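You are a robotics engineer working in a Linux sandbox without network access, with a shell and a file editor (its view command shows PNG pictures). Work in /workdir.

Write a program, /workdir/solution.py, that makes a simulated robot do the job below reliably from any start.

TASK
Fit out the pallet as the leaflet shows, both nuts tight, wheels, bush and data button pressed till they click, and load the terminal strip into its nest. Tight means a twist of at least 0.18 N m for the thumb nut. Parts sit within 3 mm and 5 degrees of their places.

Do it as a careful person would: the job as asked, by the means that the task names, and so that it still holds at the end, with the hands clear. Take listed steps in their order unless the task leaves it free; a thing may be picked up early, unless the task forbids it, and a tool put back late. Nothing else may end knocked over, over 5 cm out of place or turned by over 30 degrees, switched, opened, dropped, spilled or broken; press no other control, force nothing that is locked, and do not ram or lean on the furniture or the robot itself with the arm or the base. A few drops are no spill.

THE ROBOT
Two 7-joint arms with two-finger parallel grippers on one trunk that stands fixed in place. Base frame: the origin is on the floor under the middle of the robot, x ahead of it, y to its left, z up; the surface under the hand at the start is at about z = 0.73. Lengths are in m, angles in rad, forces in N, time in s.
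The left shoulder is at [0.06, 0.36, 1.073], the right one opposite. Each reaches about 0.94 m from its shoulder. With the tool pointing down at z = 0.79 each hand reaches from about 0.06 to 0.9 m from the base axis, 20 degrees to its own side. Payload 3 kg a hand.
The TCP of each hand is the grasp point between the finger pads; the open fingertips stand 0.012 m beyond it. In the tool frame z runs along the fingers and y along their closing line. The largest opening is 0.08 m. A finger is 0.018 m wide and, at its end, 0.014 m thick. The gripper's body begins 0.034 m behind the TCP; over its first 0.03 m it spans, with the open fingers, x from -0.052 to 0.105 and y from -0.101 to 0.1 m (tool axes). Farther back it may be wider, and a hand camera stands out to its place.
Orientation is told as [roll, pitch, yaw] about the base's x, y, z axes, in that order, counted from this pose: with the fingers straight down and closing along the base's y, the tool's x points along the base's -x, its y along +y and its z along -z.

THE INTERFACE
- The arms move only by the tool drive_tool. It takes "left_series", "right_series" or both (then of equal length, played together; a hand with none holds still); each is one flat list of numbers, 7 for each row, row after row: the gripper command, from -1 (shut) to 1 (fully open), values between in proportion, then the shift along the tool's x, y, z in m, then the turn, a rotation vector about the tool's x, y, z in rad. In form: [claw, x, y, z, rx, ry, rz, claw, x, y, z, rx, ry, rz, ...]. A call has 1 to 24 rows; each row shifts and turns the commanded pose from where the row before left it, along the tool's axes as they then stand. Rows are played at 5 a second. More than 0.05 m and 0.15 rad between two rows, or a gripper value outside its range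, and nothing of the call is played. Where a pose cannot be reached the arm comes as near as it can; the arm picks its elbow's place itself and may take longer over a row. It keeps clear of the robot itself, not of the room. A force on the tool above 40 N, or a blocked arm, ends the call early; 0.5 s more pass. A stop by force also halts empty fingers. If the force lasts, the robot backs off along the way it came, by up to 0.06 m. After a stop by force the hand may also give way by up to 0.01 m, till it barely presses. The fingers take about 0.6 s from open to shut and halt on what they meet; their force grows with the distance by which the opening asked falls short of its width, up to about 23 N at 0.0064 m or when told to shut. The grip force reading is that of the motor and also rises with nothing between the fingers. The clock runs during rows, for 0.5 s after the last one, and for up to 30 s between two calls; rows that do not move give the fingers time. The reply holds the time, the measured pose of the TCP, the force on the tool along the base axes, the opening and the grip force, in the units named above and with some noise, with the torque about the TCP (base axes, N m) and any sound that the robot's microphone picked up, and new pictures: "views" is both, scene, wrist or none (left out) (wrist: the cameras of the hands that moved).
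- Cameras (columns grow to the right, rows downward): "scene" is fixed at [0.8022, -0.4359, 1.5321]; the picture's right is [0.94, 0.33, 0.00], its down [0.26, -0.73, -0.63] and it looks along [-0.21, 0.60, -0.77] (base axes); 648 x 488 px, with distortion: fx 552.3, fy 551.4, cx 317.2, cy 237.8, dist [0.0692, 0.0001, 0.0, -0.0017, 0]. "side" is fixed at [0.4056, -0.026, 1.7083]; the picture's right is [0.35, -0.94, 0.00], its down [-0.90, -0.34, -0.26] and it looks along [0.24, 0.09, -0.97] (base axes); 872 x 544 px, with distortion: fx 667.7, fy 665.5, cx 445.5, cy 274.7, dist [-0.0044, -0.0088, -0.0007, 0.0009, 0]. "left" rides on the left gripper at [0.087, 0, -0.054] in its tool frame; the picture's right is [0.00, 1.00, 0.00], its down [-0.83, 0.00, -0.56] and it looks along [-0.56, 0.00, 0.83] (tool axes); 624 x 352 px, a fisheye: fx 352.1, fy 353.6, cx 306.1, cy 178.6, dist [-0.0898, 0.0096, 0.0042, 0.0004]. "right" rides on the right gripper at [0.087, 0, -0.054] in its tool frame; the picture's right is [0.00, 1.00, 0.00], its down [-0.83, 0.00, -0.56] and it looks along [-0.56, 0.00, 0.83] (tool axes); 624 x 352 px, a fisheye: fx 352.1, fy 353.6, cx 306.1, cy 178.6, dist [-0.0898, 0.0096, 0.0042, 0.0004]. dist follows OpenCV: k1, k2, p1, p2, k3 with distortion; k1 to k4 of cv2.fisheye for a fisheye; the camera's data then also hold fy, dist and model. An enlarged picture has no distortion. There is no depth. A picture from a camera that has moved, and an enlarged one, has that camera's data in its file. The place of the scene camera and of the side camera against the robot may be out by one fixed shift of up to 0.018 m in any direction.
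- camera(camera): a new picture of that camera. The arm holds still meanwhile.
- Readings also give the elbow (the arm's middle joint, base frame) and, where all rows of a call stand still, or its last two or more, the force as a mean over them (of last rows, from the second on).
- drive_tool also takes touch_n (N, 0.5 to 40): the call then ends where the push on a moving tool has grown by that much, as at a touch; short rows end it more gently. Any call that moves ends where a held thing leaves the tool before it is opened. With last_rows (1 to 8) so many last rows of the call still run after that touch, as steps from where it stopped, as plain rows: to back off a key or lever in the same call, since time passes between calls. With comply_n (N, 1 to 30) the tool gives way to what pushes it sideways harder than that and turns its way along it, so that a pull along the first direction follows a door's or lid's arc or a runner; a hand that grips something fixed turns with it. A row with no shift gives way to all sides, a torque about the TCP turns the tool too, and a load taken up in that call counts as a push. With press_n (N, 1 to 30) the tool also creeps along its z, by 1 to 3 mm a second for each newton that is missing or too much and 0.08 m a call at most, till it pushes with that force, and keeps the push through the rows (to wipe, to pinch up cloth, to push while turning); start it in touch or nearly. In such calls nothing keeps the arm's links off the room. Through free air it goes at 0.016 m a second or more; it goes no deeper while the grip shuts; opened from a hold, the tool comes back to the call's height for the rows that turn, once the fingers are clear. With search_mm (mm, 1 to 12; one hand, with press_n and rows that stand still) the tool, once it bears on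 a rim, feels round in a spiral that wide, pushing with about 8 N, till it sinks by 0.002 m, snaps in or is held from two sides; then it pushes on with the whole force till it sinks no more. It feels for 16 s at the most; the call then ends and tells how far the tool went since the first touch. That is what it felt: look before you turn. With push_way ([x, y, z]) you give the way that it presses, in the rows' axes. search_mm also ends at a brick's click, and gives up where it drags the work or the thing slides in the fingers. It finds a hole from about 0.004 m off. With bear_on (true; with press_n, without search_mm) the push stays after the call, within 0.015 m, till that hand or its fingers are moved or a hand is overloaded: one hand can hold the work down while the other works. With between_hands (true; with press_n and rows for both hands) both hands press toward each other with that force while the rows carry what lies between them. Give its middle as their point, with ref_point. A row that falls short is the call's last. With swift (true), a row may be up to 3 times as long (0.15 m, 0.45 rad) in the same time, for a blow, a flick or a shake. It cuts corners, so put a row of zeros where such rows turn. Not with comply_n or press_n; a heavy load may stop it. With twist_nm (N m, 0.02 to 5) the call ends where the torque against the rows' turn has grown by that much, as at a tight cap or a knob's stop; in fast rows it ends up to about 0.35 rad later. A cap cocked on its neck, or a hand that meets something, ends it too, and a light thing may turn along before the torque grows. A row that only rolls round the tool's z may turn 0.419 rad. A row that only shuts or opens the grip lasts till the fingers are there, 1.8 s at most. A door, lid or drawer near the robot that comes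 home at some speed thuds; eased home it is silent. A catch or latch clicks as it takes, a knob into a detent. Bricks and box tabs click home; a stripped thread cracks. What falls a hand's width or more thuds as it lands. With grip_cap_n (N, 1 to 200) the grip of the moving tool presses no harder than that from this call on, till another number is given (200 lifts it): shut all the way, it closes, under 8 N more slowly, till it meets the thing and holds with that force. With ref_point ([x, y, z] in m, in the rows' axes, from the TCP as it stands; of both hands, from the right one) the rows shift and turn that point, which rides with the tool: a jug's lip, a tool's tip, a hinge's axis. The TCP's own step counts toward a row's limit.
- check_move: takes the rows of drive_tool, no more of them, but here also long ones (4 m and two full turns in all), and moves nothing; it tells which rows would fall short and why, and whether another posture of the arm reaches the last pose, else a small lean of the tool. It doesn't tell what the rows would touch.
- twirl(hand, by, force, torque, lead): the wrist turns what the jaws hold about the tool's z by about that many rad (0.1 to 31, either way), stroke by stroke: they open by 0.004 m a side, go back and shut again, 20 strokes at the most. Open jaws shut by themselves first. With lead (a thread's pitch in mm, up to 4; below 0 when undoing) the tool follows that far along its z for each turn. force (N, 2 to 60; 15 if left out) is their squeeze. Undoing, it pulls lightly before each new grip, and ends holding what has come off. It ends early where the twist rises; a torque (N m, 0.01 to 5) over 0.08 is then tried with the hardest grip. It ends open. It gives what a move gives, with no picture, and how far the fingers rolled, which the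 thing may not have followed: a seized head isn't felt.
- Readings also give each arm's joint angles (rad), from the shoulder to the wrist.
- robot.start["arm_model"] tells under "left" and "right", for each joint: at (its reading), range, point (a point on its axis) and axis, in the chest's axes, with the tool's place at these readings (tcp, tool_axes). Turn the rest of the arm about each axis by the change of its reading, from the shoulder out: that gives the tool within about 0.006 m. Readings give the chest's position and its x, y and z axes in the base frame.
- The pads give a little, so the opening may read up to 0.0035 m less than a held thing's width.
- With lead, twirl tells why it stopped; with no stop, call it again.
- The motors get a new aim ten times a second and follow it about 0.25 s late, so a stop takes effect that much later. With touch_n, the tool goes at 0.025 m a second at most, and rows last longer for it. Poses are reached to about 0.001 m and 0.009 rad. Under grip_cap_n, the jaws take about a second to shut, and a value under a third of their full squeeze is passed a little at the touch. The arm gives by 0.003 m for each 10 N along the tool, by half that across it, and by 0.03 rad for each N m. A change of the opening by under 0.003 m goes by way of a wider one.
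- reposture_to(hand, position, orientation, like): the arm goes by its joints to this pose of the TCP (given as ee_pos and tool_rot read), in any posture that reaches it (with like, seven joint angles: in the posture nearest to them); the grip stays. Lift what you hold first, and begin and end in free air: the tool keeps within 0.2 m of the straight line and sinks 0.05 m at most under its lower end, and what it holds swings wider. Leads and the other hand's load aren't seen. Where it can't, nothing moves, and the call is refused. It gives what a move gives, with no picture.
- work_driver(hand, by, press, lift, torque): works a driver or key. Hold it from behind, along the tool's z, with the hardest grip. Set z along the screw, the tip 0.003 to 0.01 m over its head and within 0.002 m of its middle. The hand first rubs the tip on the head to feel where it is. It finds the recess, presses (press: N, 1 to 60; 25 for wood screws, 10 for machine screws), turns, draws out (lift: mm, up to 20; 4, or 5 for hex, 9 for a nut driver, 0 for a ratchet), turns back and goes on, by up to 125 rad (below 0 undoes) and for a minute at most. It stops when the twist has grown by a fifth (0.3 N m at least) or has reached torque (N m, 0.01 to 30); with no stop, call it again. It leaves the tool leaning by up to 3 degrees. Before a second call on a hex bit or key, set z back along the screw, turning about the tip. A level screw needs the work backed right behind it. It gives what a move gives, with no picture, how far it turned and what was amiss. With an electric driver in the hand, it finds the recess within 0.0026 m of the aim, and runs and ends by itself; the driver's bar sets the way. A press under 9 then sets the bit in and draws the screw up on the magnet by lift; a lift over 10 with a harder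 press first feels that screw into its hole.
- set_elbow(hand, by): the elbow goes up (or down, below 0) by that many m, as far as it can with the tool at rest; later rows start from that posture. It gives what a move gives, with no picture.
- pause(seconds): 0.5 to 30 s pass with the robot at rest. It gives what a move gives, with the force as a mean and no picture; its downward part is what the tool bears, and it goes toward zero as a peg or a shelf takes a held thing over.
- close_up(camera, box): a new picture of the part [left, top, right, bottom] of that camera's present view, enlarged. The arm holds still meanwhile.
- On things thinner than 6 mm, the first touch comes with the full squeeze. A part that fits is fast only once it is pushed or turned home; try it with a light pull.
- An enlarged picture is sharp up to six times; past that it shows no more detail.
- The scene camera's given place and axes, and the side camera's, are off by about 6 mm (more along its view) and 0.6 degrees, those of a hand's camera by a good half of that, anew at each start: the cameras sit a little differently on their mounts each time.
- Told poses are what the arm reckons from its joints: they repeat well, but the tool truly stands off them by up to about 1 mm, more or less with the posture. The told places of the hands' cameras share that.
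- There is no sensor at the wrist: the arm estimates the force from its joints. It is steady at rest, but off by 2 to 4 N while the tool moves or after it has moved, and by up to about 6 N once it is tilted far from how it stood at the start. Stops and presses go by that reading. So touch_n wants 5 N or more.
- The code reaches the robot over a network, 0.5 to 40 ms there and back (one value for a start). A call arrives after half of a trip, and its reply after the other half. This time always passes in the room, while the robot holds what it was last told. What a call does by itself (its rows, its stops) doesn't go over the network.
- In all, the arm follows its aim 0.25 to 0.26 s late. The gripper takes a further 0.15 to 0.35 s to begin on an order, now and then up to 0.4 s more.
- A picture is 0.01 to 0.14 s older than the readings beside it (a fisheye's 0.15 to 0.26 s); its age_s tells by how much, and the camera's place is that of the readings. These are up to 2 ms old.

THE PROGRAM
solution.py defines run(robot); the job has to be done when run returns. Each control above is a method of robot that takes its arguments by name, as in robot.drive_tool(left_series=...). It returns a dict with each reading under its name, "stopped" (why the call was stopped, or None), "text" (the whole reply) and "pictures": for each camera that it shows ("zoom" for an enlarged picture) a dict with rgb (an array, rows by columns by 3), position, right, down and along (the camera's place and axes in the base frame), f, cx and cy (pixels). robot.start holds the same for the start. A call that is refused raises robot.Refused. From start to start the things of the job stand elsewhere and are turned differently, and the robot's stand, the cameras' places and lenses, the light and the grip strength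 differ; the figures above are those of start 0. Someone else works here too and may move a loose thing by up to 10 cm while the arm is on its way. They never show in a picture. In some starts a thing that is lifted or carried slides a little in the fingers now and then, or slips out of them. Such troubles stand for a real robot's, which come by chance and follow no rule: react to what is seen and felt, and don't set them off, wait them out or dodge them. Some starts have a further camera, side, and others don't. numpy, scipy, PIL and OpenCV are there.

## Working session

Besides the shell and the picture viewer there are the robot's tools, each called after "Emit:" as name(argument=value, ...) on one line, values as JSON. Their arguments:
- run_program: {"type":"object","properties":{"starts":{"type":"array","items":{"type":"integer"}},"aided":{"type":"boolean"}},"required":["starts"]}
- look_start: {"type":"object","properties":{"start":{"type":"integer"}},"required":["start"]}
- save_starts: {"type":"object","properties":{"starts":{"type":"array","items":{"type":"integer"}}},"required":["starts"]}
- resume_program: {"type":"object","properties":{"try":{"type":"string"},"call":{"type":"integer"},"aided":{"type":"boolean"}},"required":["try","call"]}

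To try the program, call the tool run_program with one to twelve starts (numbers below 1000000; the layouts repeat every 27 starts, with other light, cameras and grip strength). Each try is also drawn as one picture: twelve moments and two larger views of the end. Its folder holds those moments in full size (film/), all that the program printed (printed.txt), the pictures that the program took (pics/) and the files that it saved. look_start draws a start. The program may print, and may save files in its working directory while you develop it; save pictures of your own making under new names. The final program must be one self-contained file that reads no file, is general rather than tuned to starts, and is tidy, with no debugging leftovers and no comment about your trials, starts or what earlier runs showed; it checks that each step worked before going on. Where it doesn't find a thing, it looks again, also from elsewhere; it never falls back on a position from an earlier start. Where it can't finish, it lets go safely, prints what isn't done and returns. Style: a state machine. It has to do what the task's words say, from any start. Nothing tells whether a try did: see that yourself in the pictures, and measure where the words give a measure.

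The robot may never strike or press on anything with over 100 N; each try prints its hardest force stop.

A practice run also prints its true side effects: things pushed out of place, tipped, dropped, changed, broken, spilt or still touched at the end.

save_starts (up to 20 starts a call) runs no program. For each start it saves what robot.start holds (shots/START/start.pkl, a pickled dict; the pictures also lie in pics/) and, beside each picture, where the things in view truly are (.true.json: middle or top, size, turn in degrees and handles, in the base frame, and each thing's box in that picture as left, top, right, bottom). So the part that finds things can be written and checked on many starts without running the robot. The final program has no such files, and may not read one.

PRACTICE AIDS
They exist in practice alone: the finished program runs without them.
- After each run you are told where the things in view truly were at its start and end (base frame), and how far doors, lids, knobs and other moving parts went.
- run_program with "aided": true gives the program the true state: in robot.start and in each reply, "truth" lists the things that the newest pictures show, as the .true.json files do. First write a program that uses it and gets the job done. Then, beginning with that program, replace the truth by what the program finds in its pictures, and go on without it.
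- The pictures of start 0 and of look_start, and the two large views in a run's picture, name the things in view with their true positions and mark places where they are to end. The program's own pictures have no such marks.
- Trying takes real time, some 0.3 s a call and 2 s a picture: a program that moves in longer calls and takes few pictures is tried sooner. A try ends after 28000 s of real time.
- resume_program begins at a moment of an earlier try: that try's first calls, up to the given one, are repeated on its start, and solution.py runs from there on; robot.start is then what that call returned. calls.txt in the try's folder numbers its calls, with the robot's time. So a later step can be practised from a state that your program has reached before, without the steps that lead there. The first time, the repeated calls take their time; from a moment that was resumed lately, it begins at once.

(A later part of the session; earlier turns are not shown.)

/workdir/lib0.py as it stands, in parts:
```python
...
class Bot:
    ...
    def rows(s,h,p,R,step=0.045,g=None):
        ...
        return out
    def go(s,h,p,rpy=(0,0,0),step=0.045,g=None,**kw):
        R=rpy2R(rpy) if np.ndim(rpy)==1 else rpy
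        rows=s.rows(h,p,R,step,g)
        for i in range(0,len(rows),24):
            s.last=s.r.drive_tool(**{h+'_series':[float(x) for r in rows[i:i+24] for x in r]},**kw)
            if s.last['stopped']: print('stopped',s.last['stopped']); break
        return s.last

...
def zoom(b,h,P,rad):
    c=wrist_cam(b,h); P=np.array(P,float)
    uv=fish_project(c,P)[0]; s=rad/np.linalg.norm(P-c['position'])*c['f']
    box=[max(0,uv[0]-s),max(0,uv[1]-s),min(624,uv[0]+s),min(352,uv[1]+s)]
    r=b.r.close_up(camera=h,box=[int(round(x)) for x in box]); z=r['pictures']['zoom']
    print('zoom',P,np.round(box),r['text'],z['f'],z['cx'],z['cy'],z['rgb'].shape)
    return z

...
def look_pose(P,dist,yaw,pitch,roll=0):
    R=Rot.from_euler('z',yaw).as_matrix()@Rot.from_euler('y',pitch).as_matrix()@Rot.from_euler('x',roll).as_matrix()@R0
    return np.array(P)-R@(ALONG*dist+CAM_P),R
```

View /workdir/v/a.png

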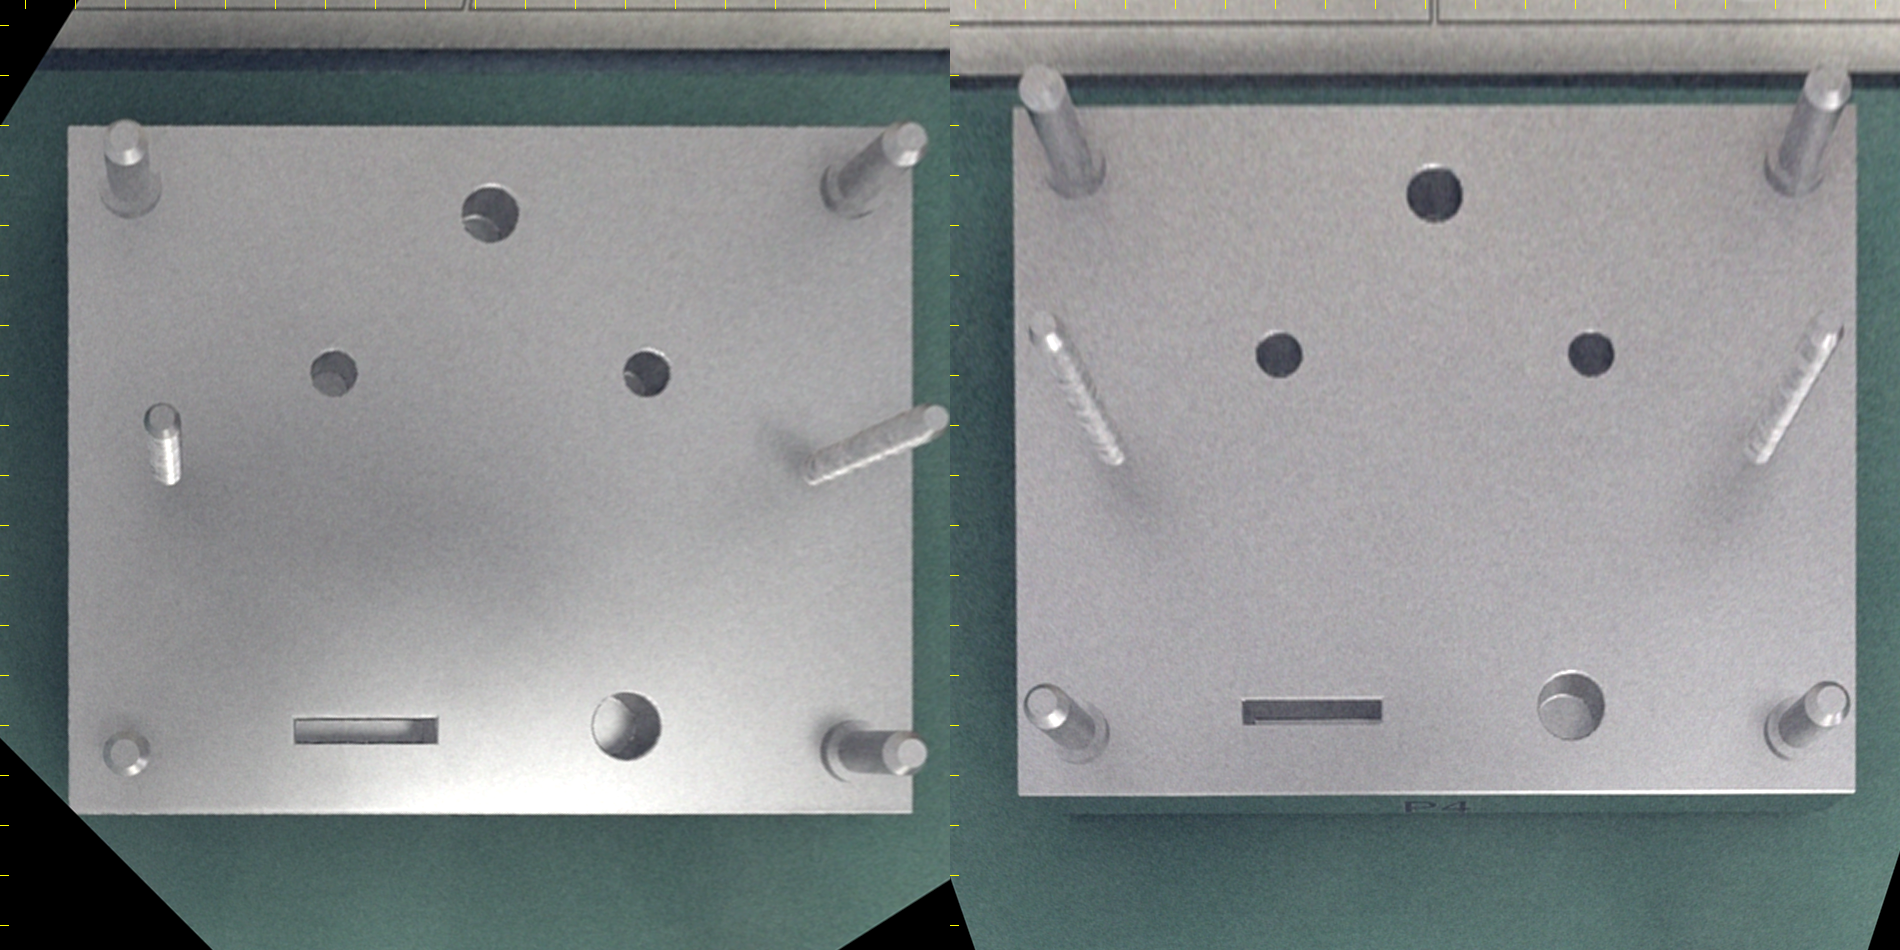

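```bash
cd /workdir; cat > ba.py <<'E'
import pickle,numpy as np,cv2,sys
from scipy.optimize import least_squares
from scipy.spatial.transform import Rotation as Rot
from scipy.ndimage import gaussian_filter1d
mm=1e-3
def ring(cx,cy,z,r,n=24):
    a=np.arange(n)*2*np.pi/n
    return np.c_[cx+r*np.cos(a),cy+r*np.sin(a),np.full(n,z)],np.c_[-np.sin(a),np.cos(a),np.zeros(n)]
def line(p,q,n):
    p,q=np.array(p,float),np.array(q,float); t=(np.arange(n)+.5)/n
    return p+np.outer(t,q-p),np.tile((q-p)/np.linalg.norm(q-p),(n,1))
def rect(x0,x1,y0,y1,z,nx,ny):
    return [line((x0,y0,z),(x1,y0,z),nx),line((x0,y1,z),(x1,y1,z),nx),line((x0,y0,z),(x0,y1,z),ny),line((x1,y0,z),(x1,y1,z),ny)]
def sil(cx,cy,r,z0,z1,eye,n=8):
    d=eye[:2]-[cx,cy]; D=np.linalg.norm(d); a=np.arctan2(d[1],d[0]); b=np.arccos(min(1,r/D))
    return [line((cx+r*np.cos(a+s*b),cy+r*np.sin(a+s*b),z0),(cx+r*np.cos(a+s*b),cy+r*np.sin(a+s*b),z1),n) for s in (1,-1)]
class Cam:
    def __init__(s,p):
        s.p=p; s.R0=Rot.from_matrix(np.c_[p['right'],p['down'],p['along']]).as_matrix(); s.t0=np.array(p['position'])
        s.im=np.log(cv2.GaussianBlur(p['rgb'].astype('f4'),(0,0),0.6)+12); s.set(np.zeros(6))
    def set(s,d,e=None):
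        s.R=s.R0@Rot.from_rotvec(d[3:]).as_matrix(); s.t=s.t0+s.R0@d[:3]
        if e is not None: s.t=s.t+e[:3]; s.R=Rot.from_rotvec(e[3:]).as_matrix()@s.R
    def proj(s,P):
        q=(P-s.t)@s.R; return q[:,:2]/q[:,2:]*s.p['f']+[s.p['cx'],s.p['cy']]
    def search(s,P,T,L):
        uv=s.proj(P); t=s.proj(P+1e-4*T)-uv; t/=np.linalg.norm(t,axis=1,keepdims=True)+1e-12; n=np.c_[-t[:,1],t[:,0]]
        k=np.arange(-L-2,L+2.01,0.5); prof=0
        for a in (-1.5,0,1.5):
            g=uv[:,None]+n[:,None]*k[None,:,None]+a*t[:,None]
            prof=prof+cv2.remap(s.im,g[...,0].astype('f4'),g[...,1].astype('f4'),cv2.INTER_LINEAR,borderMode=cv2.BORDER_REPLICATE)/3
        G=np.linalg.norm(gaussian_filter1d(prof,1.5,axis=1,order=1),axis=2)*2
        S=G*np.exp(-0.5*(k/L)**2); pk=(G[:,1:-1]>=G[:,2:])&(G[:,1:-1]>=G[:,:-2])&(abs(k[1:-1])<=L)
        i=np.argmax(S[:,1:-1]*pk,1)+1; r=np.arange(len(P)); a,b,c=G[r,i-1],G[r,i],G[r,i+1]
        off=k[i]+0.25*(a-c)/np.minimum(a-2*b+c,-1e-9)
        ok=pk[r,i-1]&(b>0.03)&(uv>3).all(1)&(uv<np.array(s.im.shape[1::-1])-4).all(1)
        return uv+n*np.clip(off,-L,L)[:,None],n,ok*np.minimum(1,b/0.1)
def draw(cams,pts,name,cols=3,scale=1):
    ims=[]
    for c,P in zip(cams,pts):
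        im=cv2.convertScaleAbs(cv2.resize(c.p['rgb'],None,fx=scale,fy=scale,interpolation=cv2.INTER_CUBIC),alpha=1.4)
        for u in (c.proj(P)+.5)*scale-.5: cv2.circle(im,tuple(np.round(u*16).astype(int).clip(-1e6,1e6).astype(int).tolist()),10,(255,0,0),-1,cv2.LINE_AA,4)
        ims.append(im)
    while len(ims)%cols: ims.append(ims[0]*0)
    cv2.imwrite(name,np.vstack([np.hstack(ims[i:i+cols]) for i in range(0,len(ims),cols)])[:,:,::-1])
E
cat > t2.py <<'E'
from ba import *
G0=dict(hx=66,hy=81,dx=20,dy=30,dr=4.4,bx=51,br=5.4,ux=-48,uy=-26,ur=6.4,sx=-49,sy=24,shx=2.4,shy=13.6,px=53,py=68,pz=16,pr=4,tx=0,ty=62,tz=33,tr=3)
keys=list(G0)
def model(g,eye):
    g=dict(zip(keys,g*mm)); L=rect(-g['hx'],g['hx'],-g['hy'],g['hy'],0,30,30)
    L+=[ring(g['dx'],s*g['dy'],0,g['dr']) for s in (1,-1)]+[ring(g['bx'],0,0,g['br']),ring(g['ux'],g['uy'],0,g['ur'])]
    L+=rect(g['sx']-g['shx'],g['sx']+g['shx'],g['sy']-g['shy'],g['sy']+g['shy'],0,3,12)
    for a in (1,-1):
        for b in (1,-1): L+=sil(a*g['px'],b*g['py'],g['pr'],3*mm,13*mm,eye)+[ring(a*g['px'],b*g['py'],g['pz'],2.8*mm,12)]
        L+=sil(g['tx'],a*g['ty'],g['tr'],8*mm,28*mm,eye)+[ring(g['tx'],a*g['ty'],g['tz'],2*mm,8)]
    return np.vstack([l[0] for l in L]),np.vstack([l[1] for l in L])
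for run,y0 in (('007_start0',0.01),('007_start1',0.06)):
  D=pickle.load(open(f'runs/{run}/cal.pkl','rb'))
  for h in ('left','right'):
    cams=[Cam(d['pic']) for d in D if d['h']==h]; n=len(cams)
    g=np.array(list(G0.values()),float); x=np.r_[np.zeros(6),0,0,0,0,0,0,np.zeros(6*n),g]
    def pts(x,i,c):
        c.set(x[:6]*mm*[1,1,1,10,10,10],x[12+6*i:18+6*i]*mm*[1,1,1,10,10,10])
        R=Rot.from_rotvec(x[9:12]*0.01).as_matrix(); t=np.array([0.74,y0,0.754])+x[6:9]*mm
        P,T=model(x[12+6*n:],R.T@(c.t-t)); return P@R.T+t,T@R.T
    for L,free in ((25,0),(15,0),(8,0),(5,1),(3,1),(2,1)):
        M=[c.search(*pts(x,i,c),L) for i,c in enumerate(cams)]
        def res(x):
            r=[((c.proj(pts(x,i,c)[0])-M[i][0])*M[i][1]).sum(1)*M[i][2] for i,c in enumerate(cams)]
            r=np.concatenate(r); s=L/5; r=np.sign(r)*s*np.sqrt(np.log1p((r/s)**2))
            return np.r_[r,x[:6]*0.05,x[12:12+6*n]*np.tile([3,3,3,8,8,8],n),(x[12+6*n:]-g)*(0.1 if free else 30)]
        x=least_squares(res,x,max_nfev=6).x
    np.set_printoptions(precision=2,suppress=True,linewidth=200)
    print(run,h,'cam',cams[0].R0@x[:3],x[3:6]*0.573,'pose',x[6:9],x[9:12]*0.573,'rms',np.sqrt(np.mean(res(x)[:-len(g)]**2)))
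    print(x[12:12+6*n].reshape(-1,6).T*np.array([1,1,1,10,10,10])[:,None]); print({k:round(float(v),2) for k,v in zip(keys,x[12+6*n:])})
    if run.endswith('0') and h=='left': draw([cams[i] for i in (0,2,4,7)],[pts(x,i,cams[i])[0] for i in (0,2,4,7)],'v/a.png',2,1.5)
E
time python3 t2.py
```

```text
007_start0 left cam [ 1.67 -0.23 -2.24] [-0.09 -0.48  0.57] pose [-0.64 -0.3   4.69] [-0.09 -0.16 -0.5 ] rms 0.35812334033564713
[[-0.68 -0.02  0.53  0.32 -0.11 -0.15  0.03 -0.19  0.5  -0.23]
 [ 0.51 -0.03  1.7   0.31 -0.68 -0.73  0.35 -1.16 -0.47  0.2 ]
 [-1.55  0.07  0.58  0.35  0.04 -0.08 -0.49  0.33  0.57  0.18]
 [ 2.3  -0.35  2.72  0.59 -1.02 -2.17  0.1  -1.76 -1.86  0.6 ]
 [ 5.84 -0.22 -1.97 -0.85 -0.1   0.1  -0.32  0.6  -3.14  0.51]
 [ 0.98 -2.28  2.87  1.43 -3.46 -1.6   2.27 -2.87 -0.12  2.05]]
{'hx': 65.67, 'hy': 80.6, 'dx': 18.33, 'dy': 29.84, 'dr': 4.31, 'bx': 48.68, 'br': 5.28, 'ux': -48.89, 'uy': -25.87, 'ur': 6.48, 'sx': -49.79, 'sy': 23.92, 'shx': 2.48, 'shy': 13.53, 'px': 53.75, 'py': 68.66, 'pz': 15.15, 'pr': 3.97, 'tx': 0.12, 'ty': 61.63, 'tz': 29.34, 'tr': 2.84}
007_start0 right cam [0.89 1.16 0.19] [ 0.06 -0.12 -0.1 ] pose [ 0.44 -1.32  2.74] [-0.21 -0.3   0.26] rms 0.3338850128973776
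[[-0.6  -0.08  0.49 -0.57  0.15 -0.36  0.19  0.39  0.3   0.1 ]
 [-0.13 -0.28  0.3  -0.29  0.12 -0.12 -0.35  0.05  0.47  0.22]
 [-0.61  0.4   1.28 -0.51 -0.22  0.33 -0.81 -0.2   0.01  0.32]
 [-0.48  0.11  1.7  -0.18  0.16 -0.22  0.57  0.23  1.17  0.54]
 [ 3.11  0.27 -2.78  1.51  1.32  1.2   0.21 -0.5  -1.27 -0.99]
 [ 1.05 -4.13 -0.79  3.95 -3.59  0.63 -0.87  1.18  1.25  0.71]]
{'hx': 66.21, 'hy': 81.3, 'dx': 18.5, 'dy': 30.11, 'dr': 4.32, 'bx': 49.05, 'br': 5.3, 'ux': -49.27, 'uy': -26.19, 'ur': 6.52, 'sx': -50.19, 'sy': 24.05, 'shx': 2.48, 'shy': 13.61, 'px': 54.21, 'py': 69.27, 'pz': 15.38, 'pr': 4.0, 'tx': 0.18, 'ty': 62.3, 'tz': 29.59, 'tr': 2.96}
007_start1 left cam [ 3.14  1.4  -0.81] [ 0.07 -0.2   0.05] pose [-0.51 -0.91  5.2 ] [-0.05 -0.23  0.09] rms 0.3855419602491358
[[-0.42 -0.17 -0.31 -0.29  0.68 -0.39 -0.68 -0.03  1.34  0.28]
 [-0.44  0.2  -0.41 -0.06 -0.06 -0.73  1.03  0.2   0.04  0.23]
 [-0.26 -0.06  0.11  0.74 -0.31  0.16 -0.55 -1.    0.64  0.52]
 [-0.63  1.48 -1.95 -1.57  0.26 -2.34  2.21  1.65  0.13  0.33]
 [ 1.62  0.12  0.82 -1.24  1.59  1.39  2.82  2.19 -7.63 -1.66]
 [-0.42 -0.77 -1.26  3.62  4.32  3.63 -2.72 -0.72 -2.28 -1.85]]
{'hx': 67.4, 'hy': 82.78, 'dx': 18.83, 'dy': 30.63, 'dr': 4.39, 'bx': 49.94, 'br': 5.39, 'ux': -50.19, 'uy': -26.63, 'ur': 6.62, 'sx': -51.09, 'sy': 24.49, 'shx': 2.5, 'shy': 13.9, 'px': 55.17, 'py': 70.55, 'pz': 15.6, 'pr': 4.06, 'tx': 0.11, 'ty': 63.18, 'tz': 30.76, 'tr': 2.91}
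007_start1 right cam [-1.47  2.98  3.72] [-0.01  0.17 -0.39] pose [ 1.55 -0.38  5.35] [-0.19 -0.45  0.32] rms 0.3861375659292658
[[-1.35 -0.41  0.27  0.44 -0.01 -0.09  0.07 -0.65  1.26  0.47]
 [-1.48  0.64  0.2   0.31  0.39 -0.2  -0.35 -0.35  0.63  0.22]
 [-0.85 -0.77  1.01  0.38 -0.35  0.55  0.03 -0.14  0.36 -0.2 ]
 [-3.29 -0.3   1.95 -0.54  0.67 -0.16 -1.59 -0.68  2.65  0.92]
 [ 4.51  2.34 -1.89 -1.33  1.57 -0.54 -0.51  2.02 -4.43 -1.18]
 [-0.3  -4.87 -0.24  5.53 -1.19  1.77 -1.58  1.62 -1.26  0.79]]
{'hx': 65.67, 'hy': 80.59, 'dx': 18.28, 'dy': 29.82, 'dr': 4.16, 'bx': 48.55, 'br': 5.13, 'ux': -48.88, 'uy': -25.94, 'ur': 6.39, 'sx': -49.74, 'sy': 23.83, 'shx': 2.46, 'shy': 13.36, 'px': 53.7, 'py': 68.61, 'pz': 15.21, 'pr': 3.96, 'tx': -1.2, 'ty': 61.81, 'tz': 32.42, 'tr': 2.0}
real	1m36.367s
user	1m50.322s
sys	0m0.344s
```

View /workdir/v/a.png

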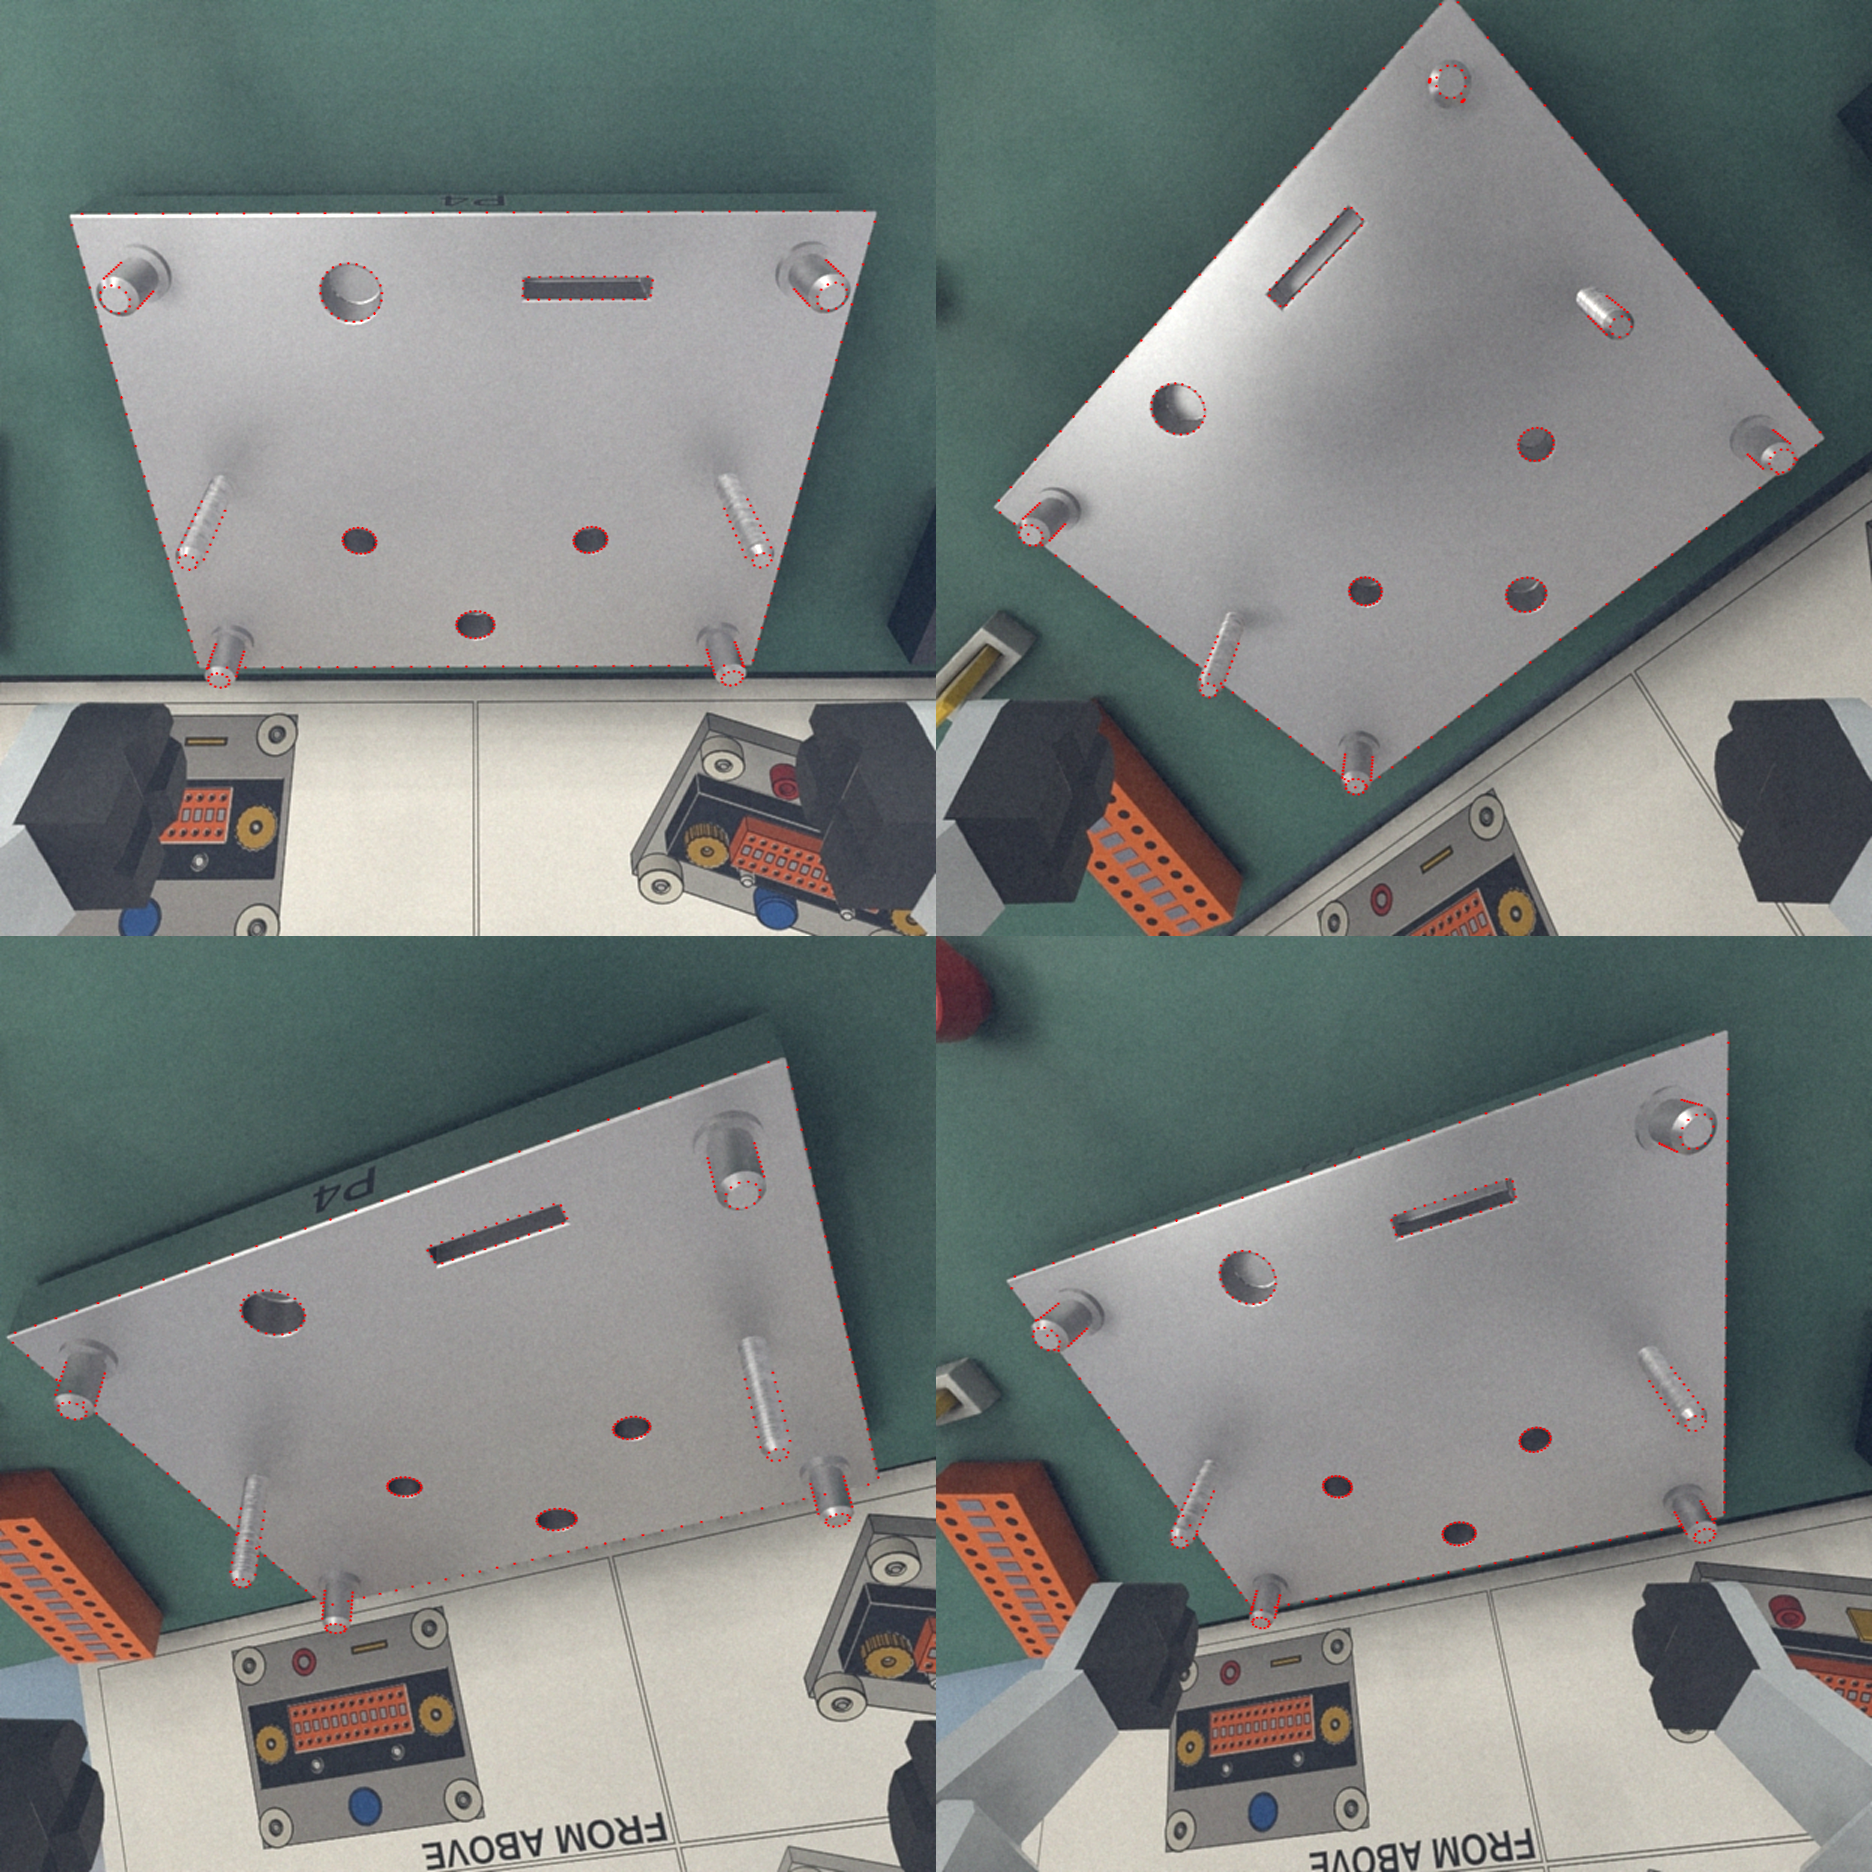

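```bash
cd /workdir; python3 - <<'E'
s=open('lib0.py').read()
s=s.replace("def go(s,h,p,rpy=(0,0,0),step=0.045,g=None,**kw):","def go(s,h,p,rpy=(0,0,0),step=0.045,g=None,still=0,**kw):").replace("rows=s.rows(h,p,R,step,g)\n","rows=s.rows(h,p,R,step,g); rows+=[[rows[-1][0],0,0,0,0,0,0]]*still\n")
s=s.replace("    print('zoom',P,np.round(box),r['text'],z['f'],z['cx'],z['cy'],z['rgb'].shape)\n","")
open('lib0.py','w').write(s)
E
cat > solution.py <<'E'
import sys; sys.path.insert(0,'/workdir')
from lib0 import *
def run(robot):
    b=Bot(robot); out=[]
    T={t['name']:t for t in robot.start['truth']}
    f=T['sensor flag']['centre']; P=np.array([f[0]+0.04,f[1]+0.14,0.755])
    def shot(h,P,rad,tag):
        r=b.last; z=zoom(b,h,P,rad)
        print(h,tag,r[h+'_ee_pos'],r[h+'_tool_rot'],r[h+'_joint angles'],z['position'],z['right'],z['along'])
        out.append(dict(h=h,pic=z,pos=r[h+'_ee_pos'],rot=r[h+'_tool_rot'],q=r[h+'_joint angles'],open=r[h+'_opening'],tag=tag,P=P))
    for h,o,sg in (('right','left',-1),('left','right',1)):
        b.go(o,[0.40,-0.45*sg,1.05])
        for dist,yaw,pitch,roll in [(0.2,0,0,0),(0.2,-1.2,0,0),(0.2,-0.4,0.12,0),(0.2,0.7,0,0),(0.24,-0.4,-0.3,0),(0.26,-1.57,0.2,0),(0.2,0,0,-0.3),(0.16,-0.3,0,0),(0.3,0,0.1,0),(0.2,0,0,0)]:
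            p,R=look_pose(P,dist,yaw*sg,pitch,roll*sg)
            r=b.go(h,p,R,still=4)
            shot(h,P,0.095,'pallet')
        b.go(h,[0.6,0.2*sg,1.0],(0,0,0))
    h='left'
    for tag,P,rad in [('dowel',[0.63,0.145,0.758],0.03),('nest',[0.78,0.215,0.748],0.09),('wheel',[0.607,0.403,0.736],0.03),('bush',[0.622,-0.051,0.75],0.03),('nut',[0.554,-0.008,0.738],0.03),('flag',[0.7,-0.13,0.757],0.03),('button',[0.604,-0.204,0.75],0.03),('strip',[0.77,-0.144,0.748],0.06),('ring1',[0.7,-0.19,0.746],0.03),('ring2',[0.7,-0.255,0.746],0.03)]:
        if tag=='flag': b.go('left',[0.45,0.4,1.05]); h='right'
        sg=1 if h=='left' else -1
        for dist,yaw,pitch in [(0.19,0,0.1),(0.19,-1.3,0),(0.2,-0.3,-0.55)]:
            p,R=look_pose(P,dist,yaw*sg,pitch)
            r=b.go(h,p,R,still=4); shot(h,P,rad,tag)
    pickle.dump(out,open('cal.pkl','wb'))
E
```

```text
(no output)
```

Emit:
run_program(starts=[0], aided=true)

```text
start 0: the program ran to its end; ended at 161 s after 105 calls; force stops 0; side effects: none; picture: runs/008_start0/film.png
truly, at the start (base frame, m): steel dowel middle [0.63, 0.145, 0.758], turned -90.0 degrees; steel dowel middle [0.695, 0.145, 0.758], turned -90.0 degrees; nest block middle [0.78, 0.215, 0.748], turned -90.0 degrees; sensor flag middle [0.7, -0.13, 0.757], turned -90.0 degrees; terminal strip middle [0.77, -0.144, 0.748], turned -17.0 degrees; corner wheel middle [0.867, 0.344, 0.736], turned 55.0 degrees; corner wheel middle [0.694, 0.405, 0.736], turned -44.0 degrees; corner wheel middle [0.607, 0.403, 0.736], turned 102.0 degrees; corner wheel middle [0.562, 0.181, 0.742], turned 148.0 degrees; thumb nut middle [0.659, -0.153, 0.747], turned 78.0 degrees; thumb nut middle [0.554, -0.008, 0.738], turned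 100.0 degrees; index bush middle [0.622, -0.051, 0.75], turned 171.0 degrees; data button middle [0.604, -0.204, 0.75], turned 3.0 degrees; blue hose plug middle [0.682, -0.424, 0.747], turned -112.0 degrees; red hose plug middle [0.727, -0.424, 0.747], turned -112.0 degrees; pallet kit board middle [0.7, 0.01, 0.741], turned -90.0 degrees
truly, at the end (base frame, m): steel dowel middle [0.63, 0.145, 0.758], turned -90.0 degrees; steel dowel middle [0.695, 0.145, 0.758], turned -90.0 degrees; nest block middle [0.78, 0.215, 0.748], turned -90.0 degrees; sensor flag middle [0.7, -0.13, 0.757], turned -90.0 degrees; terminal strip middle [0.77, -0.144, 0.748], turned -17.0 degrees; corner wheel middle [0.867, 0.344, 0.736], turned 55.0 degrees; corner wheel middle [0.694, 0.405, 0.736], turned -44.0 degrees; corner wheel middle [0.607, 0.403, 0.736], turned 102.0 degrees; corner wheel middle [0.562, 0.181, 0.742], turned 148.0 degrees; thumb nut middle [0.659, -0.153, 0.747], turned 78.0 degrees; thumb nut middle [0.554, -0.008, 0.738], turned 100.0 degrees; index bush middle [0.622, -0.051, 0.75], turned 171.0 degrees; data button middle [0.604, -0.204, 0.75], turned 3.0 degrees; blue hose plug middle [0.682, -0.424, 0.747], turned -112.0 degrees; red hose plug middle [0.727, -0.424, 0.747], turned -112.0 degrees; pallet kit board middle [0.7, 0.01, 0.741], turned -90.0 degrees
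 -0.8246]
right flag [0.6237, -0.1537, 0.839] [-0.002, -0.546, 0.306] [0.438, 0.497, -0.08, 2.339, 0.012, -0.239, 0.063] [ 0.5267 -0.1845  0.8401] [-0.2988  0.9543 -0.0033] [ 0.8691  0.2708 -0.414 ]
right button [0.5943, -0.2035, 0.8546] [0.0, 0.101, 0.002] [0.377, 0.398, -0.098, 2.121, 0.101, 0.724, 0.204] [ 0.5133 -0.2041  0.9167] [-1.2e-03  1.0e+00 -8.0e-04] [ 4.761e-01 -1.000e-04 -8.794e-01]
right button [0.5987, -0.2236, 0.8525] [-0.001, 0.003, 1.297] [0.145, 0.37, 0.101, 2.203, -0.073, 0.571, -0.997] [ 0.5749 -0.3073  0.9065] [-0.9628  0.2703 -0.0029] [ 0.1535  0.5379 -0.8289]
right button [0.5284, -0.2276, 0.8321] [0.007, -0.555, 0.293] [-0.253, 0.443, 0.614, 2.669, 0.452, -0.51, -0.517] [ 0.4309 -0.2578  0.8322] [-0.2932  0.9561  0.0049] [ 0.8733  0.2699 -0.4057]
right strip [0.76, -0.1434, 0.8513] [-0.002, 0.101, 0.003] [0.599, 0.958, -0.457, 1.234, 0.438, 1.145, 0.089] [ 0.6791 -0.1437  0.9137] [-0.0039  1.     -0.0035] [ 0.4764 -0.0012 -0.8792]
right strip [0.7645, -0.1629, 0.851] [0.0, 0.002, 1.297] [0.466, 0.848, -0.257, 1.391, 0.239, 0.935, -1.145] [ 0.7407 -0.2466  0.9051] [-9.625e-01  2.710e-01 -4.000e-04] [ 0.1522  0.5394 -0.8282]
right strip [0.6938, -0.1682, 0.8303] [0.003, -0.55, 0.304] [0.374, 0.642, 0.051, 2.014, 0.929, -0.101, -0.846] [ 0.5964 -0.1989  0.8307] [-0.2997  0.954   0.0015] [ 0.8696  0.2738 -0.411 ]
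right ring1 [0.6898, -0.1904, 0.8498] [-0.002, 0.096, -0.005] [0.773, 0.745, -0.602, 1.696, 0.52, 0.962, -0.045] [ 0.6086 -0.1901  0.9118] [ 0.0049  1.     -0.0027] [ 0.4813 -0.0047 -0.8765]
right ring1 [0.6947, -0.2086, 0.8492] [0.003, 0.0, 1.302] [0.576, 0.642, -0.374, 1.798, 0.323, 0.766, -1.269] [ 0.6716 -0.2925  0.9033] [-0.9641  0.2655  0.002 ] [ 0.1473  0.5413 -0.8278]
right ring1 [0.6236, -0.2136, 0.8272] [-0.003, -0.552, 0.304] [-0.18, 0.607, 0.613, 2.271, 0.951, -0.38, -1.065] [ 0.5262 -0.2438  0.8276] [-0.2973  0.9548 -0.0041] [ 0.8718  0.2697 -0.409 ]
right ring2 [0.6906, -0.255, 0.8505] [0.002, 0.101, -0.005] [0.731, 0.731, -0.653, 1.751, 0.548, 0.958, -0.164] [ 0.6096 -0.2549  0.9128] [0.0051 1.     0.001 ] [ 0.4761 -0.0015 -0.8794]
right ring2 [0.6949, -0.2743, 0.8491] [0.0, 0.001, 1.302] [0.527, 0.621, -0.421, 1.852, 0.358, 0.744, -1.393] [ 0.6715 -0.3581  0.903 ] [-0.9641  0.2656 -0.0014] [ 0.15    0.5402 -0.8281]
right ring2 [0.6231, -0.2791, 0.8273] [0.002, -0.554, 0.302] [0.321, 0.489, -0.051, 2.117, 2.053, 0.04, -2.061] [ 0.5258 -0.3099  0.8276] [-2.982e-01  9.545e-01  5.000e-04] [ 0.8718  0.2726 -0.4071]
```

```bash
cd /workdir; ls runs; sed -e "s/(('007_start0',0.01),('007_start1',0.06))/(('008_start0',0.01),)/" -e "s/if d\['h'\]==h\]/if d['h']==h and d['tag']=='pallet']/" -e "s/^G0=.*/G0=dict(hx=66,hy=81,dx=18.4,dy=30,dr=4.3,bx=49,br=5.3,ux=-49,uy=-26,ur=6.5,sx=-50,sy=24,shx=2.5,shy=13.6,px=54,py=69,pz=15.3,pr=4,tx=0,ty=62,tz=30.5,tr=2.8)/" -e "s/y0,0.754/y0,0.756/" t2.py > t3.py; time OMP_NUM_THREADS=1 python3 t3.py; grep pallet runs/008_start0/printed.txt
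```

```text
002_start1
004_start0
005_start0
006_start0
007_start0
007_start1
008_start0
008_start0 left cam [ 1.53 -1.31 -2.02] [-0.08 -0.24  0.22] pose [-0.01 -0.27  1.36] [-0.07 -0.11 -0.08] rms 0.2665105455689212
[[-0.14  0.04  0.06  0.11 -0.05 -0.05  0.01  0.21 -0.11 -0.09]
 [ 0.1  -0.11  0.02  0.15  0.06  0.07 -0.04 -0.11 -0.08 -0.05]
 [ 0.08 -0.19  0.03  0.11 -0.2   0.23 -0.15 -0.07  0.14  0.04]
 [ 0.27 -0.21 -0.24  0.27  0.18 -0.09  0.1   0.13 -0.25  0.23]
 [-0.2   0.18 -0.2  -0.29  0.42  0.05  0.36  0.34  0.12 -0.18]
 [ 0.17  0.02  0.02  0.03  0.03 -0.21  0.03 -0.18  0.15 -0.11]]
{'hx': 66.2, 'hy': 81.25, 'dx': 18.5, 'dy': 30.07, 'dr': 4.28, 'bx': 49.08, 'br': 5.25, 'ux': -49.29, 'uy': -26.04, 'ur': 6.51, 'sx': -50.19, 'sy': 24.08, 'shx': 2.45, 'shy': 13.56, 'px': 54.18, 'py': 69.22, 'pz': 15.21, 'pr': 4.0, 'tx': 0.09, 'ty': 62.15, 'tz': 29.49, 'tr': 2.89}
008_start0 right cam [1.34 1.43 0.27] [ 0.11 -0.02  0.18] pose [ 0.02 -0.86  1.04] [-0.08 -0.06 -0.01] rms 0.2685818787902592
[[-0.02 -0.21 -0.03 -0.03 -0.05  0.11  0.1   0.2   0.03 -0.1 ]
 [ 0.02  0.04 -0.07 -0.05  0.03 -0.03 -0.03  0.02  0.05  0.01]
 [-0.06  0.16  0.07 -0.13  0.13  0.54 -0.18 -0.31 -0.12 -0.1 ]
 [ 0.39  0.26  0.1   0.1   0.11  0.6  -0.5  -0.12 -0.11  0.25]
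 [-0.08  0.32 -0.    0.36 -0.1  -0.42  0.16  0.47  0.07 -0.04]
 [ 0.34 -0.34 -0.23  0.07 -0.19 -0.24 -0.05  0.01  0.44  0.31]]
{'hx': 66.07, 'hy': 81.08, 'dx': 18.44, 'dy': 30.01, 'dr': 4.26, 'bx': 48.96, 'br': 5.24, 'ux': -49.2, 'uy': -26.1, 'ur': 6.48, 'sx': -50.08, 'sy': 23.98, 'shx': 2.43, 'shy': 13.5, 'px': 54.07, 'py': 69.1, 'pz': 15.31, 'pr': 3.99, 'tx': 0.24, 'ty': 62.05, 'tz': 29.29, 'tr': 2.82}
right pallet [0.7145, 0.0102, 0.8664] [0.0, 0.0, 0.0] [0.415, 0.887, 0.145, 1.258, -0.133, 1.007, 0.578] [0.6277 0.01   0.9202] [ 6.e-04  1.e+00 -1.e-03] [ 0.5627 -0.0012 -0.8267]
right pallet [0.7307, -0.0139, 0.8671] [-0.003, 0.001, 1.202] [0.251, 0.922, 0.335, 1.234, -0.312, 1.035, -0.579] [ 0.6994 -0.095   0.9209] [-0.9327  0.3605 -0.0048] [ 0.206   0.5219 -0.8277]
right pallet [0.7289, 0.0053, 0.8682] [0.003, 0.124, 0.399] [0.391, 1.058, 0.202, 0.925, -0.166, 1.297, 0.157] [ 0.6559 -0.0258  0.9324] [-0.3884  0.9215  0.0023] [ 0.4187  0.1788 -0.8904]
right pallet [0.7204, 0.0269, 0.8665] [0.0, 0.0, -0.703] [0.517, 0.939, 0.021, 1.154, -0.019, 1.051, 1.241] [0.6543 0.0828 0.9204] [ 6.466e-01  7.628e-01 -6.000e-04] [ 0.429  -0.3642 -0.8267]
right pallet [0.6586, -0.0245, 0.8784] [0.002, -0.3, 0.402] [0.333, 0.564, 0.176, 1.902, -0.295, 0.394, 0.323] [ 0.5678 -0.0636  0.9039] [-3.914e-01  9.202e-01  8.000e-04] [ 0.7199  0.3067 -0.6226]
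right pallet [0.7404, -0.0165, 0.9244] [0.0, 0.204, 1.564] [0.337, 0.983, 0.33, 0.946, -0.456, 1.375, -0.902] [ 0.7395 -0.0907  0.9945] [-1.0e+00  7.7e-03 -8.0e-04] [ 0.0036  0.3818 -0.9242]
right pallet [0.7143, -0.0231, 0.8613] [0.304, 0.002, 0.004] [0.155, 0.806, 0.344, 1.517, 0.052, 0.738, 0.344] [ 0.6275 -0.0395  0.9129] [-0.0024  0.9548  0.2973] [ 0.5604  0.2476 -0.7904]
right pallet [0.7362, 0.0096, 0.833] [-0.005, 0.0, 0.302] [0.377, 1.028, 0.202, 1.098, -0.208, 1.037, 0.288] [ 0.6532 -0.016   0.8872] [-0.2967  0.9549 -0.0072] [ 0.5395  0.1614 -0.8264]
right pallet [0.6779, 0.0097, 0.9562] [0.004, 0.098, 0.002] [0.379, 0.714, 0.209, 1.311, -0.089, 1.211, 0.576] [0.5966 0.0088 1.0185] [-0.0019  1.      0.0025] [ 0.4792  0.0031 -0.8777]
right pallet [0.7146, 0.0099, 0.8664] [-0.004, 0.0, 0.002] [0.405, 0.888, 0.159, 1.255, -0.15, 1.011, 0.585] [0.6281 0.0095 0.9202] [-0.0019  1.     -0.0045] [ 0.5629 -0.0027 -0.8265]
left pallet [0.7142, 0.0097, 0.8688] [0.0, 0.0, 0.0] [0.38, 0.843, 0.154, 1.33, -0.138, 0.977, 0.56] [0.6275 0.0097 0.922 ] [ 0.      1.     -0.0018] [ 0.5634 -0.0015 -0.8262]
left pallet [0.7311, 0.0341, 0.8658] [0.0, -0.003, -1.197] [0.208, 0.892, 0.347, 1.297, -0.318, 1.005, -0.592] [0.6993 0.1151 0.9188] [0.9311 0.3647 0.0011] [ 0.2073 -0.5266 -0.8245]
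left pallet [0.729, 0.0139, 0.8688] [-0.002, 0.12, -0.402] [0.353, 0.998, 0.211, 1.033, -0.175, 1.246, 0.143] [0.6557 0.0453 0.932 ] [ 0.3914  0.9203 -0.0026] [ 0.4221 -0.182  -0.8881]
left pallet [0.7205, -0.0056, 0.8662] [-0.002, -0.002, 0.698] [0.49, 0.89, 0.023, 1.243, -0.023, 1.005, 1.215] [ 0.6537 -0.0612  0.9193] [-0.6427  0.7661 -0.004 ] [ 0.434   0.3597 -0.8261]
left pallet [0.658, 0.0438, 0.8787] [0.002, -0.297, -0.398] [0.302, 0.541, 0.182, 1.941, -0.291, 0.382, 0.302] [0.5671 0.0821 0.9046] [3.872e-01 9.220e-01 4.000e-04] [ 0.7192 -0.3018 -0.6257]
left pallet [0.74, 0.0361, 0.9241] [0.0, 0.197, -1.571] [0.286, 0.922, 0.344, 1.061, -0.459, 1.319, -0.913] [0.7396 0.1108 0.9933] [1.0e+00 6.0e-04 1.6e-03] [ 0.0017 -0.3908 -0.9205]
left pallet [0.7145, 0.0433, 0.8616] [-0.302, -0.004, -0.002] [0.129, 0.777, 0.337, 1.564, 0.072, 0.721, 0.307] [0.6276 0.0598 0.9123] [ 0.003   0.9544 -0.2988] [ 0.5652 -0.2481 -0.7868]
left pallet [0.7372, 0.0109, 0.8335] [0.003, 0.005, -0.302] [0.349, 0.99, 0.195, 1.166, -0.197, 1.011, 0.262] [0.6546 0.0366 0.8872] [0.2981 0.9546 0.0032] [ 0.5342 -0.1641 -0.8293]
left pallet [0.6777, 0.0097, 0.9558] [0.0, 0.099, 0.002] [0.358, 0.677, 0.199, 1.372, -0.08, 1.189, 0.553] [0.5967 0.0101 1.0174] [-1.6e-03  1.0e+00 -9.0e-04] [ 0.4779 -0.     -0.8784]
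left pallet [0.7142, 0.01, 0.866] [0.002, 0.002, 0.002] [0.38, 0.848, 0.152, 1.326, -0.138, 0.977, 0.562] [0.6275 0.0099 0.9194] [-0.0022  1.      0.    ] [ 0.562   0.0012 -0.8272]
real	0m56.796s
user	0m52.136s
sys	0m0.506s
```

```bash
cd /workdir; cat > t4.py <<'E'
from ba import *
D=pickle.load(open('runs/008_start0/cal.pkl','rb'))
first={h:[Cam(d['pic']) for d in D if d['h']==h][0] for h in ('left','right')}
fix={'left':np.r_[first['left'].R0.T@np.array([1.53,-1.31,-2.02])*mm,np.radians([-0.08,-0.24,0.22])],'right':np.r_[first['right'].R0.T@np.array([1.34,1.43,0.27])*mm,np.radians([0.11,-0.02,0.18])]}
def cams(tag):
    out=[]
    for d in D:
        if d['tag']==tag: c=Cam(d['pic']); c.set(fix[d['h']]); c.P=np.array(d['P']); out.append(c)
    return out
if __name__=='__main__':
    ims=[]
    for tag in ['dowel','wheel','bush','nut','flag','button','ring1','ring2','strip']:
        c=cams(tag)[2]; P=c.P
        # rectify onto the vertical plane through the part facing the camera
        a=P-c.t; a[2]=0; a/=np.linalg.norm(a); u=np.cross(a,[0,0,1]); n=600; res=0.00008*(2 if tag=='strip' else 1)
        g=(np.arange(n)-n/2)*res; X=P+g[None,:,None]*u-g[:,None,None]*np.array([0,0,1.])
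        uv=c.proj(X.reshape(-1,3)).reshape(n,n,2).astype('f4')
        im=cv2.convertScaleAbs(cv2.remap(c.p['rgb'],uv[...,0],uv[...,1],cv2.INTER_CUBIC),alpha=1.7)
        for k in range(-24,25):
            q=int(n/2+k*0.001/res); l=14 if k%5==0 else 6
            cv2.line(im,(q,0),(q,l),(255,255,0)); cv2.line(im,(0,q),(l,q),(255,255,0))
        ims.append(im)
    cv2.imwrite('v/a.png',np.vstack([np.hstack(ims[i:i+3]) for i in (0,3,6)])[:,:,::-1])
E
python3 t4.py
```

```text
(no output)
```

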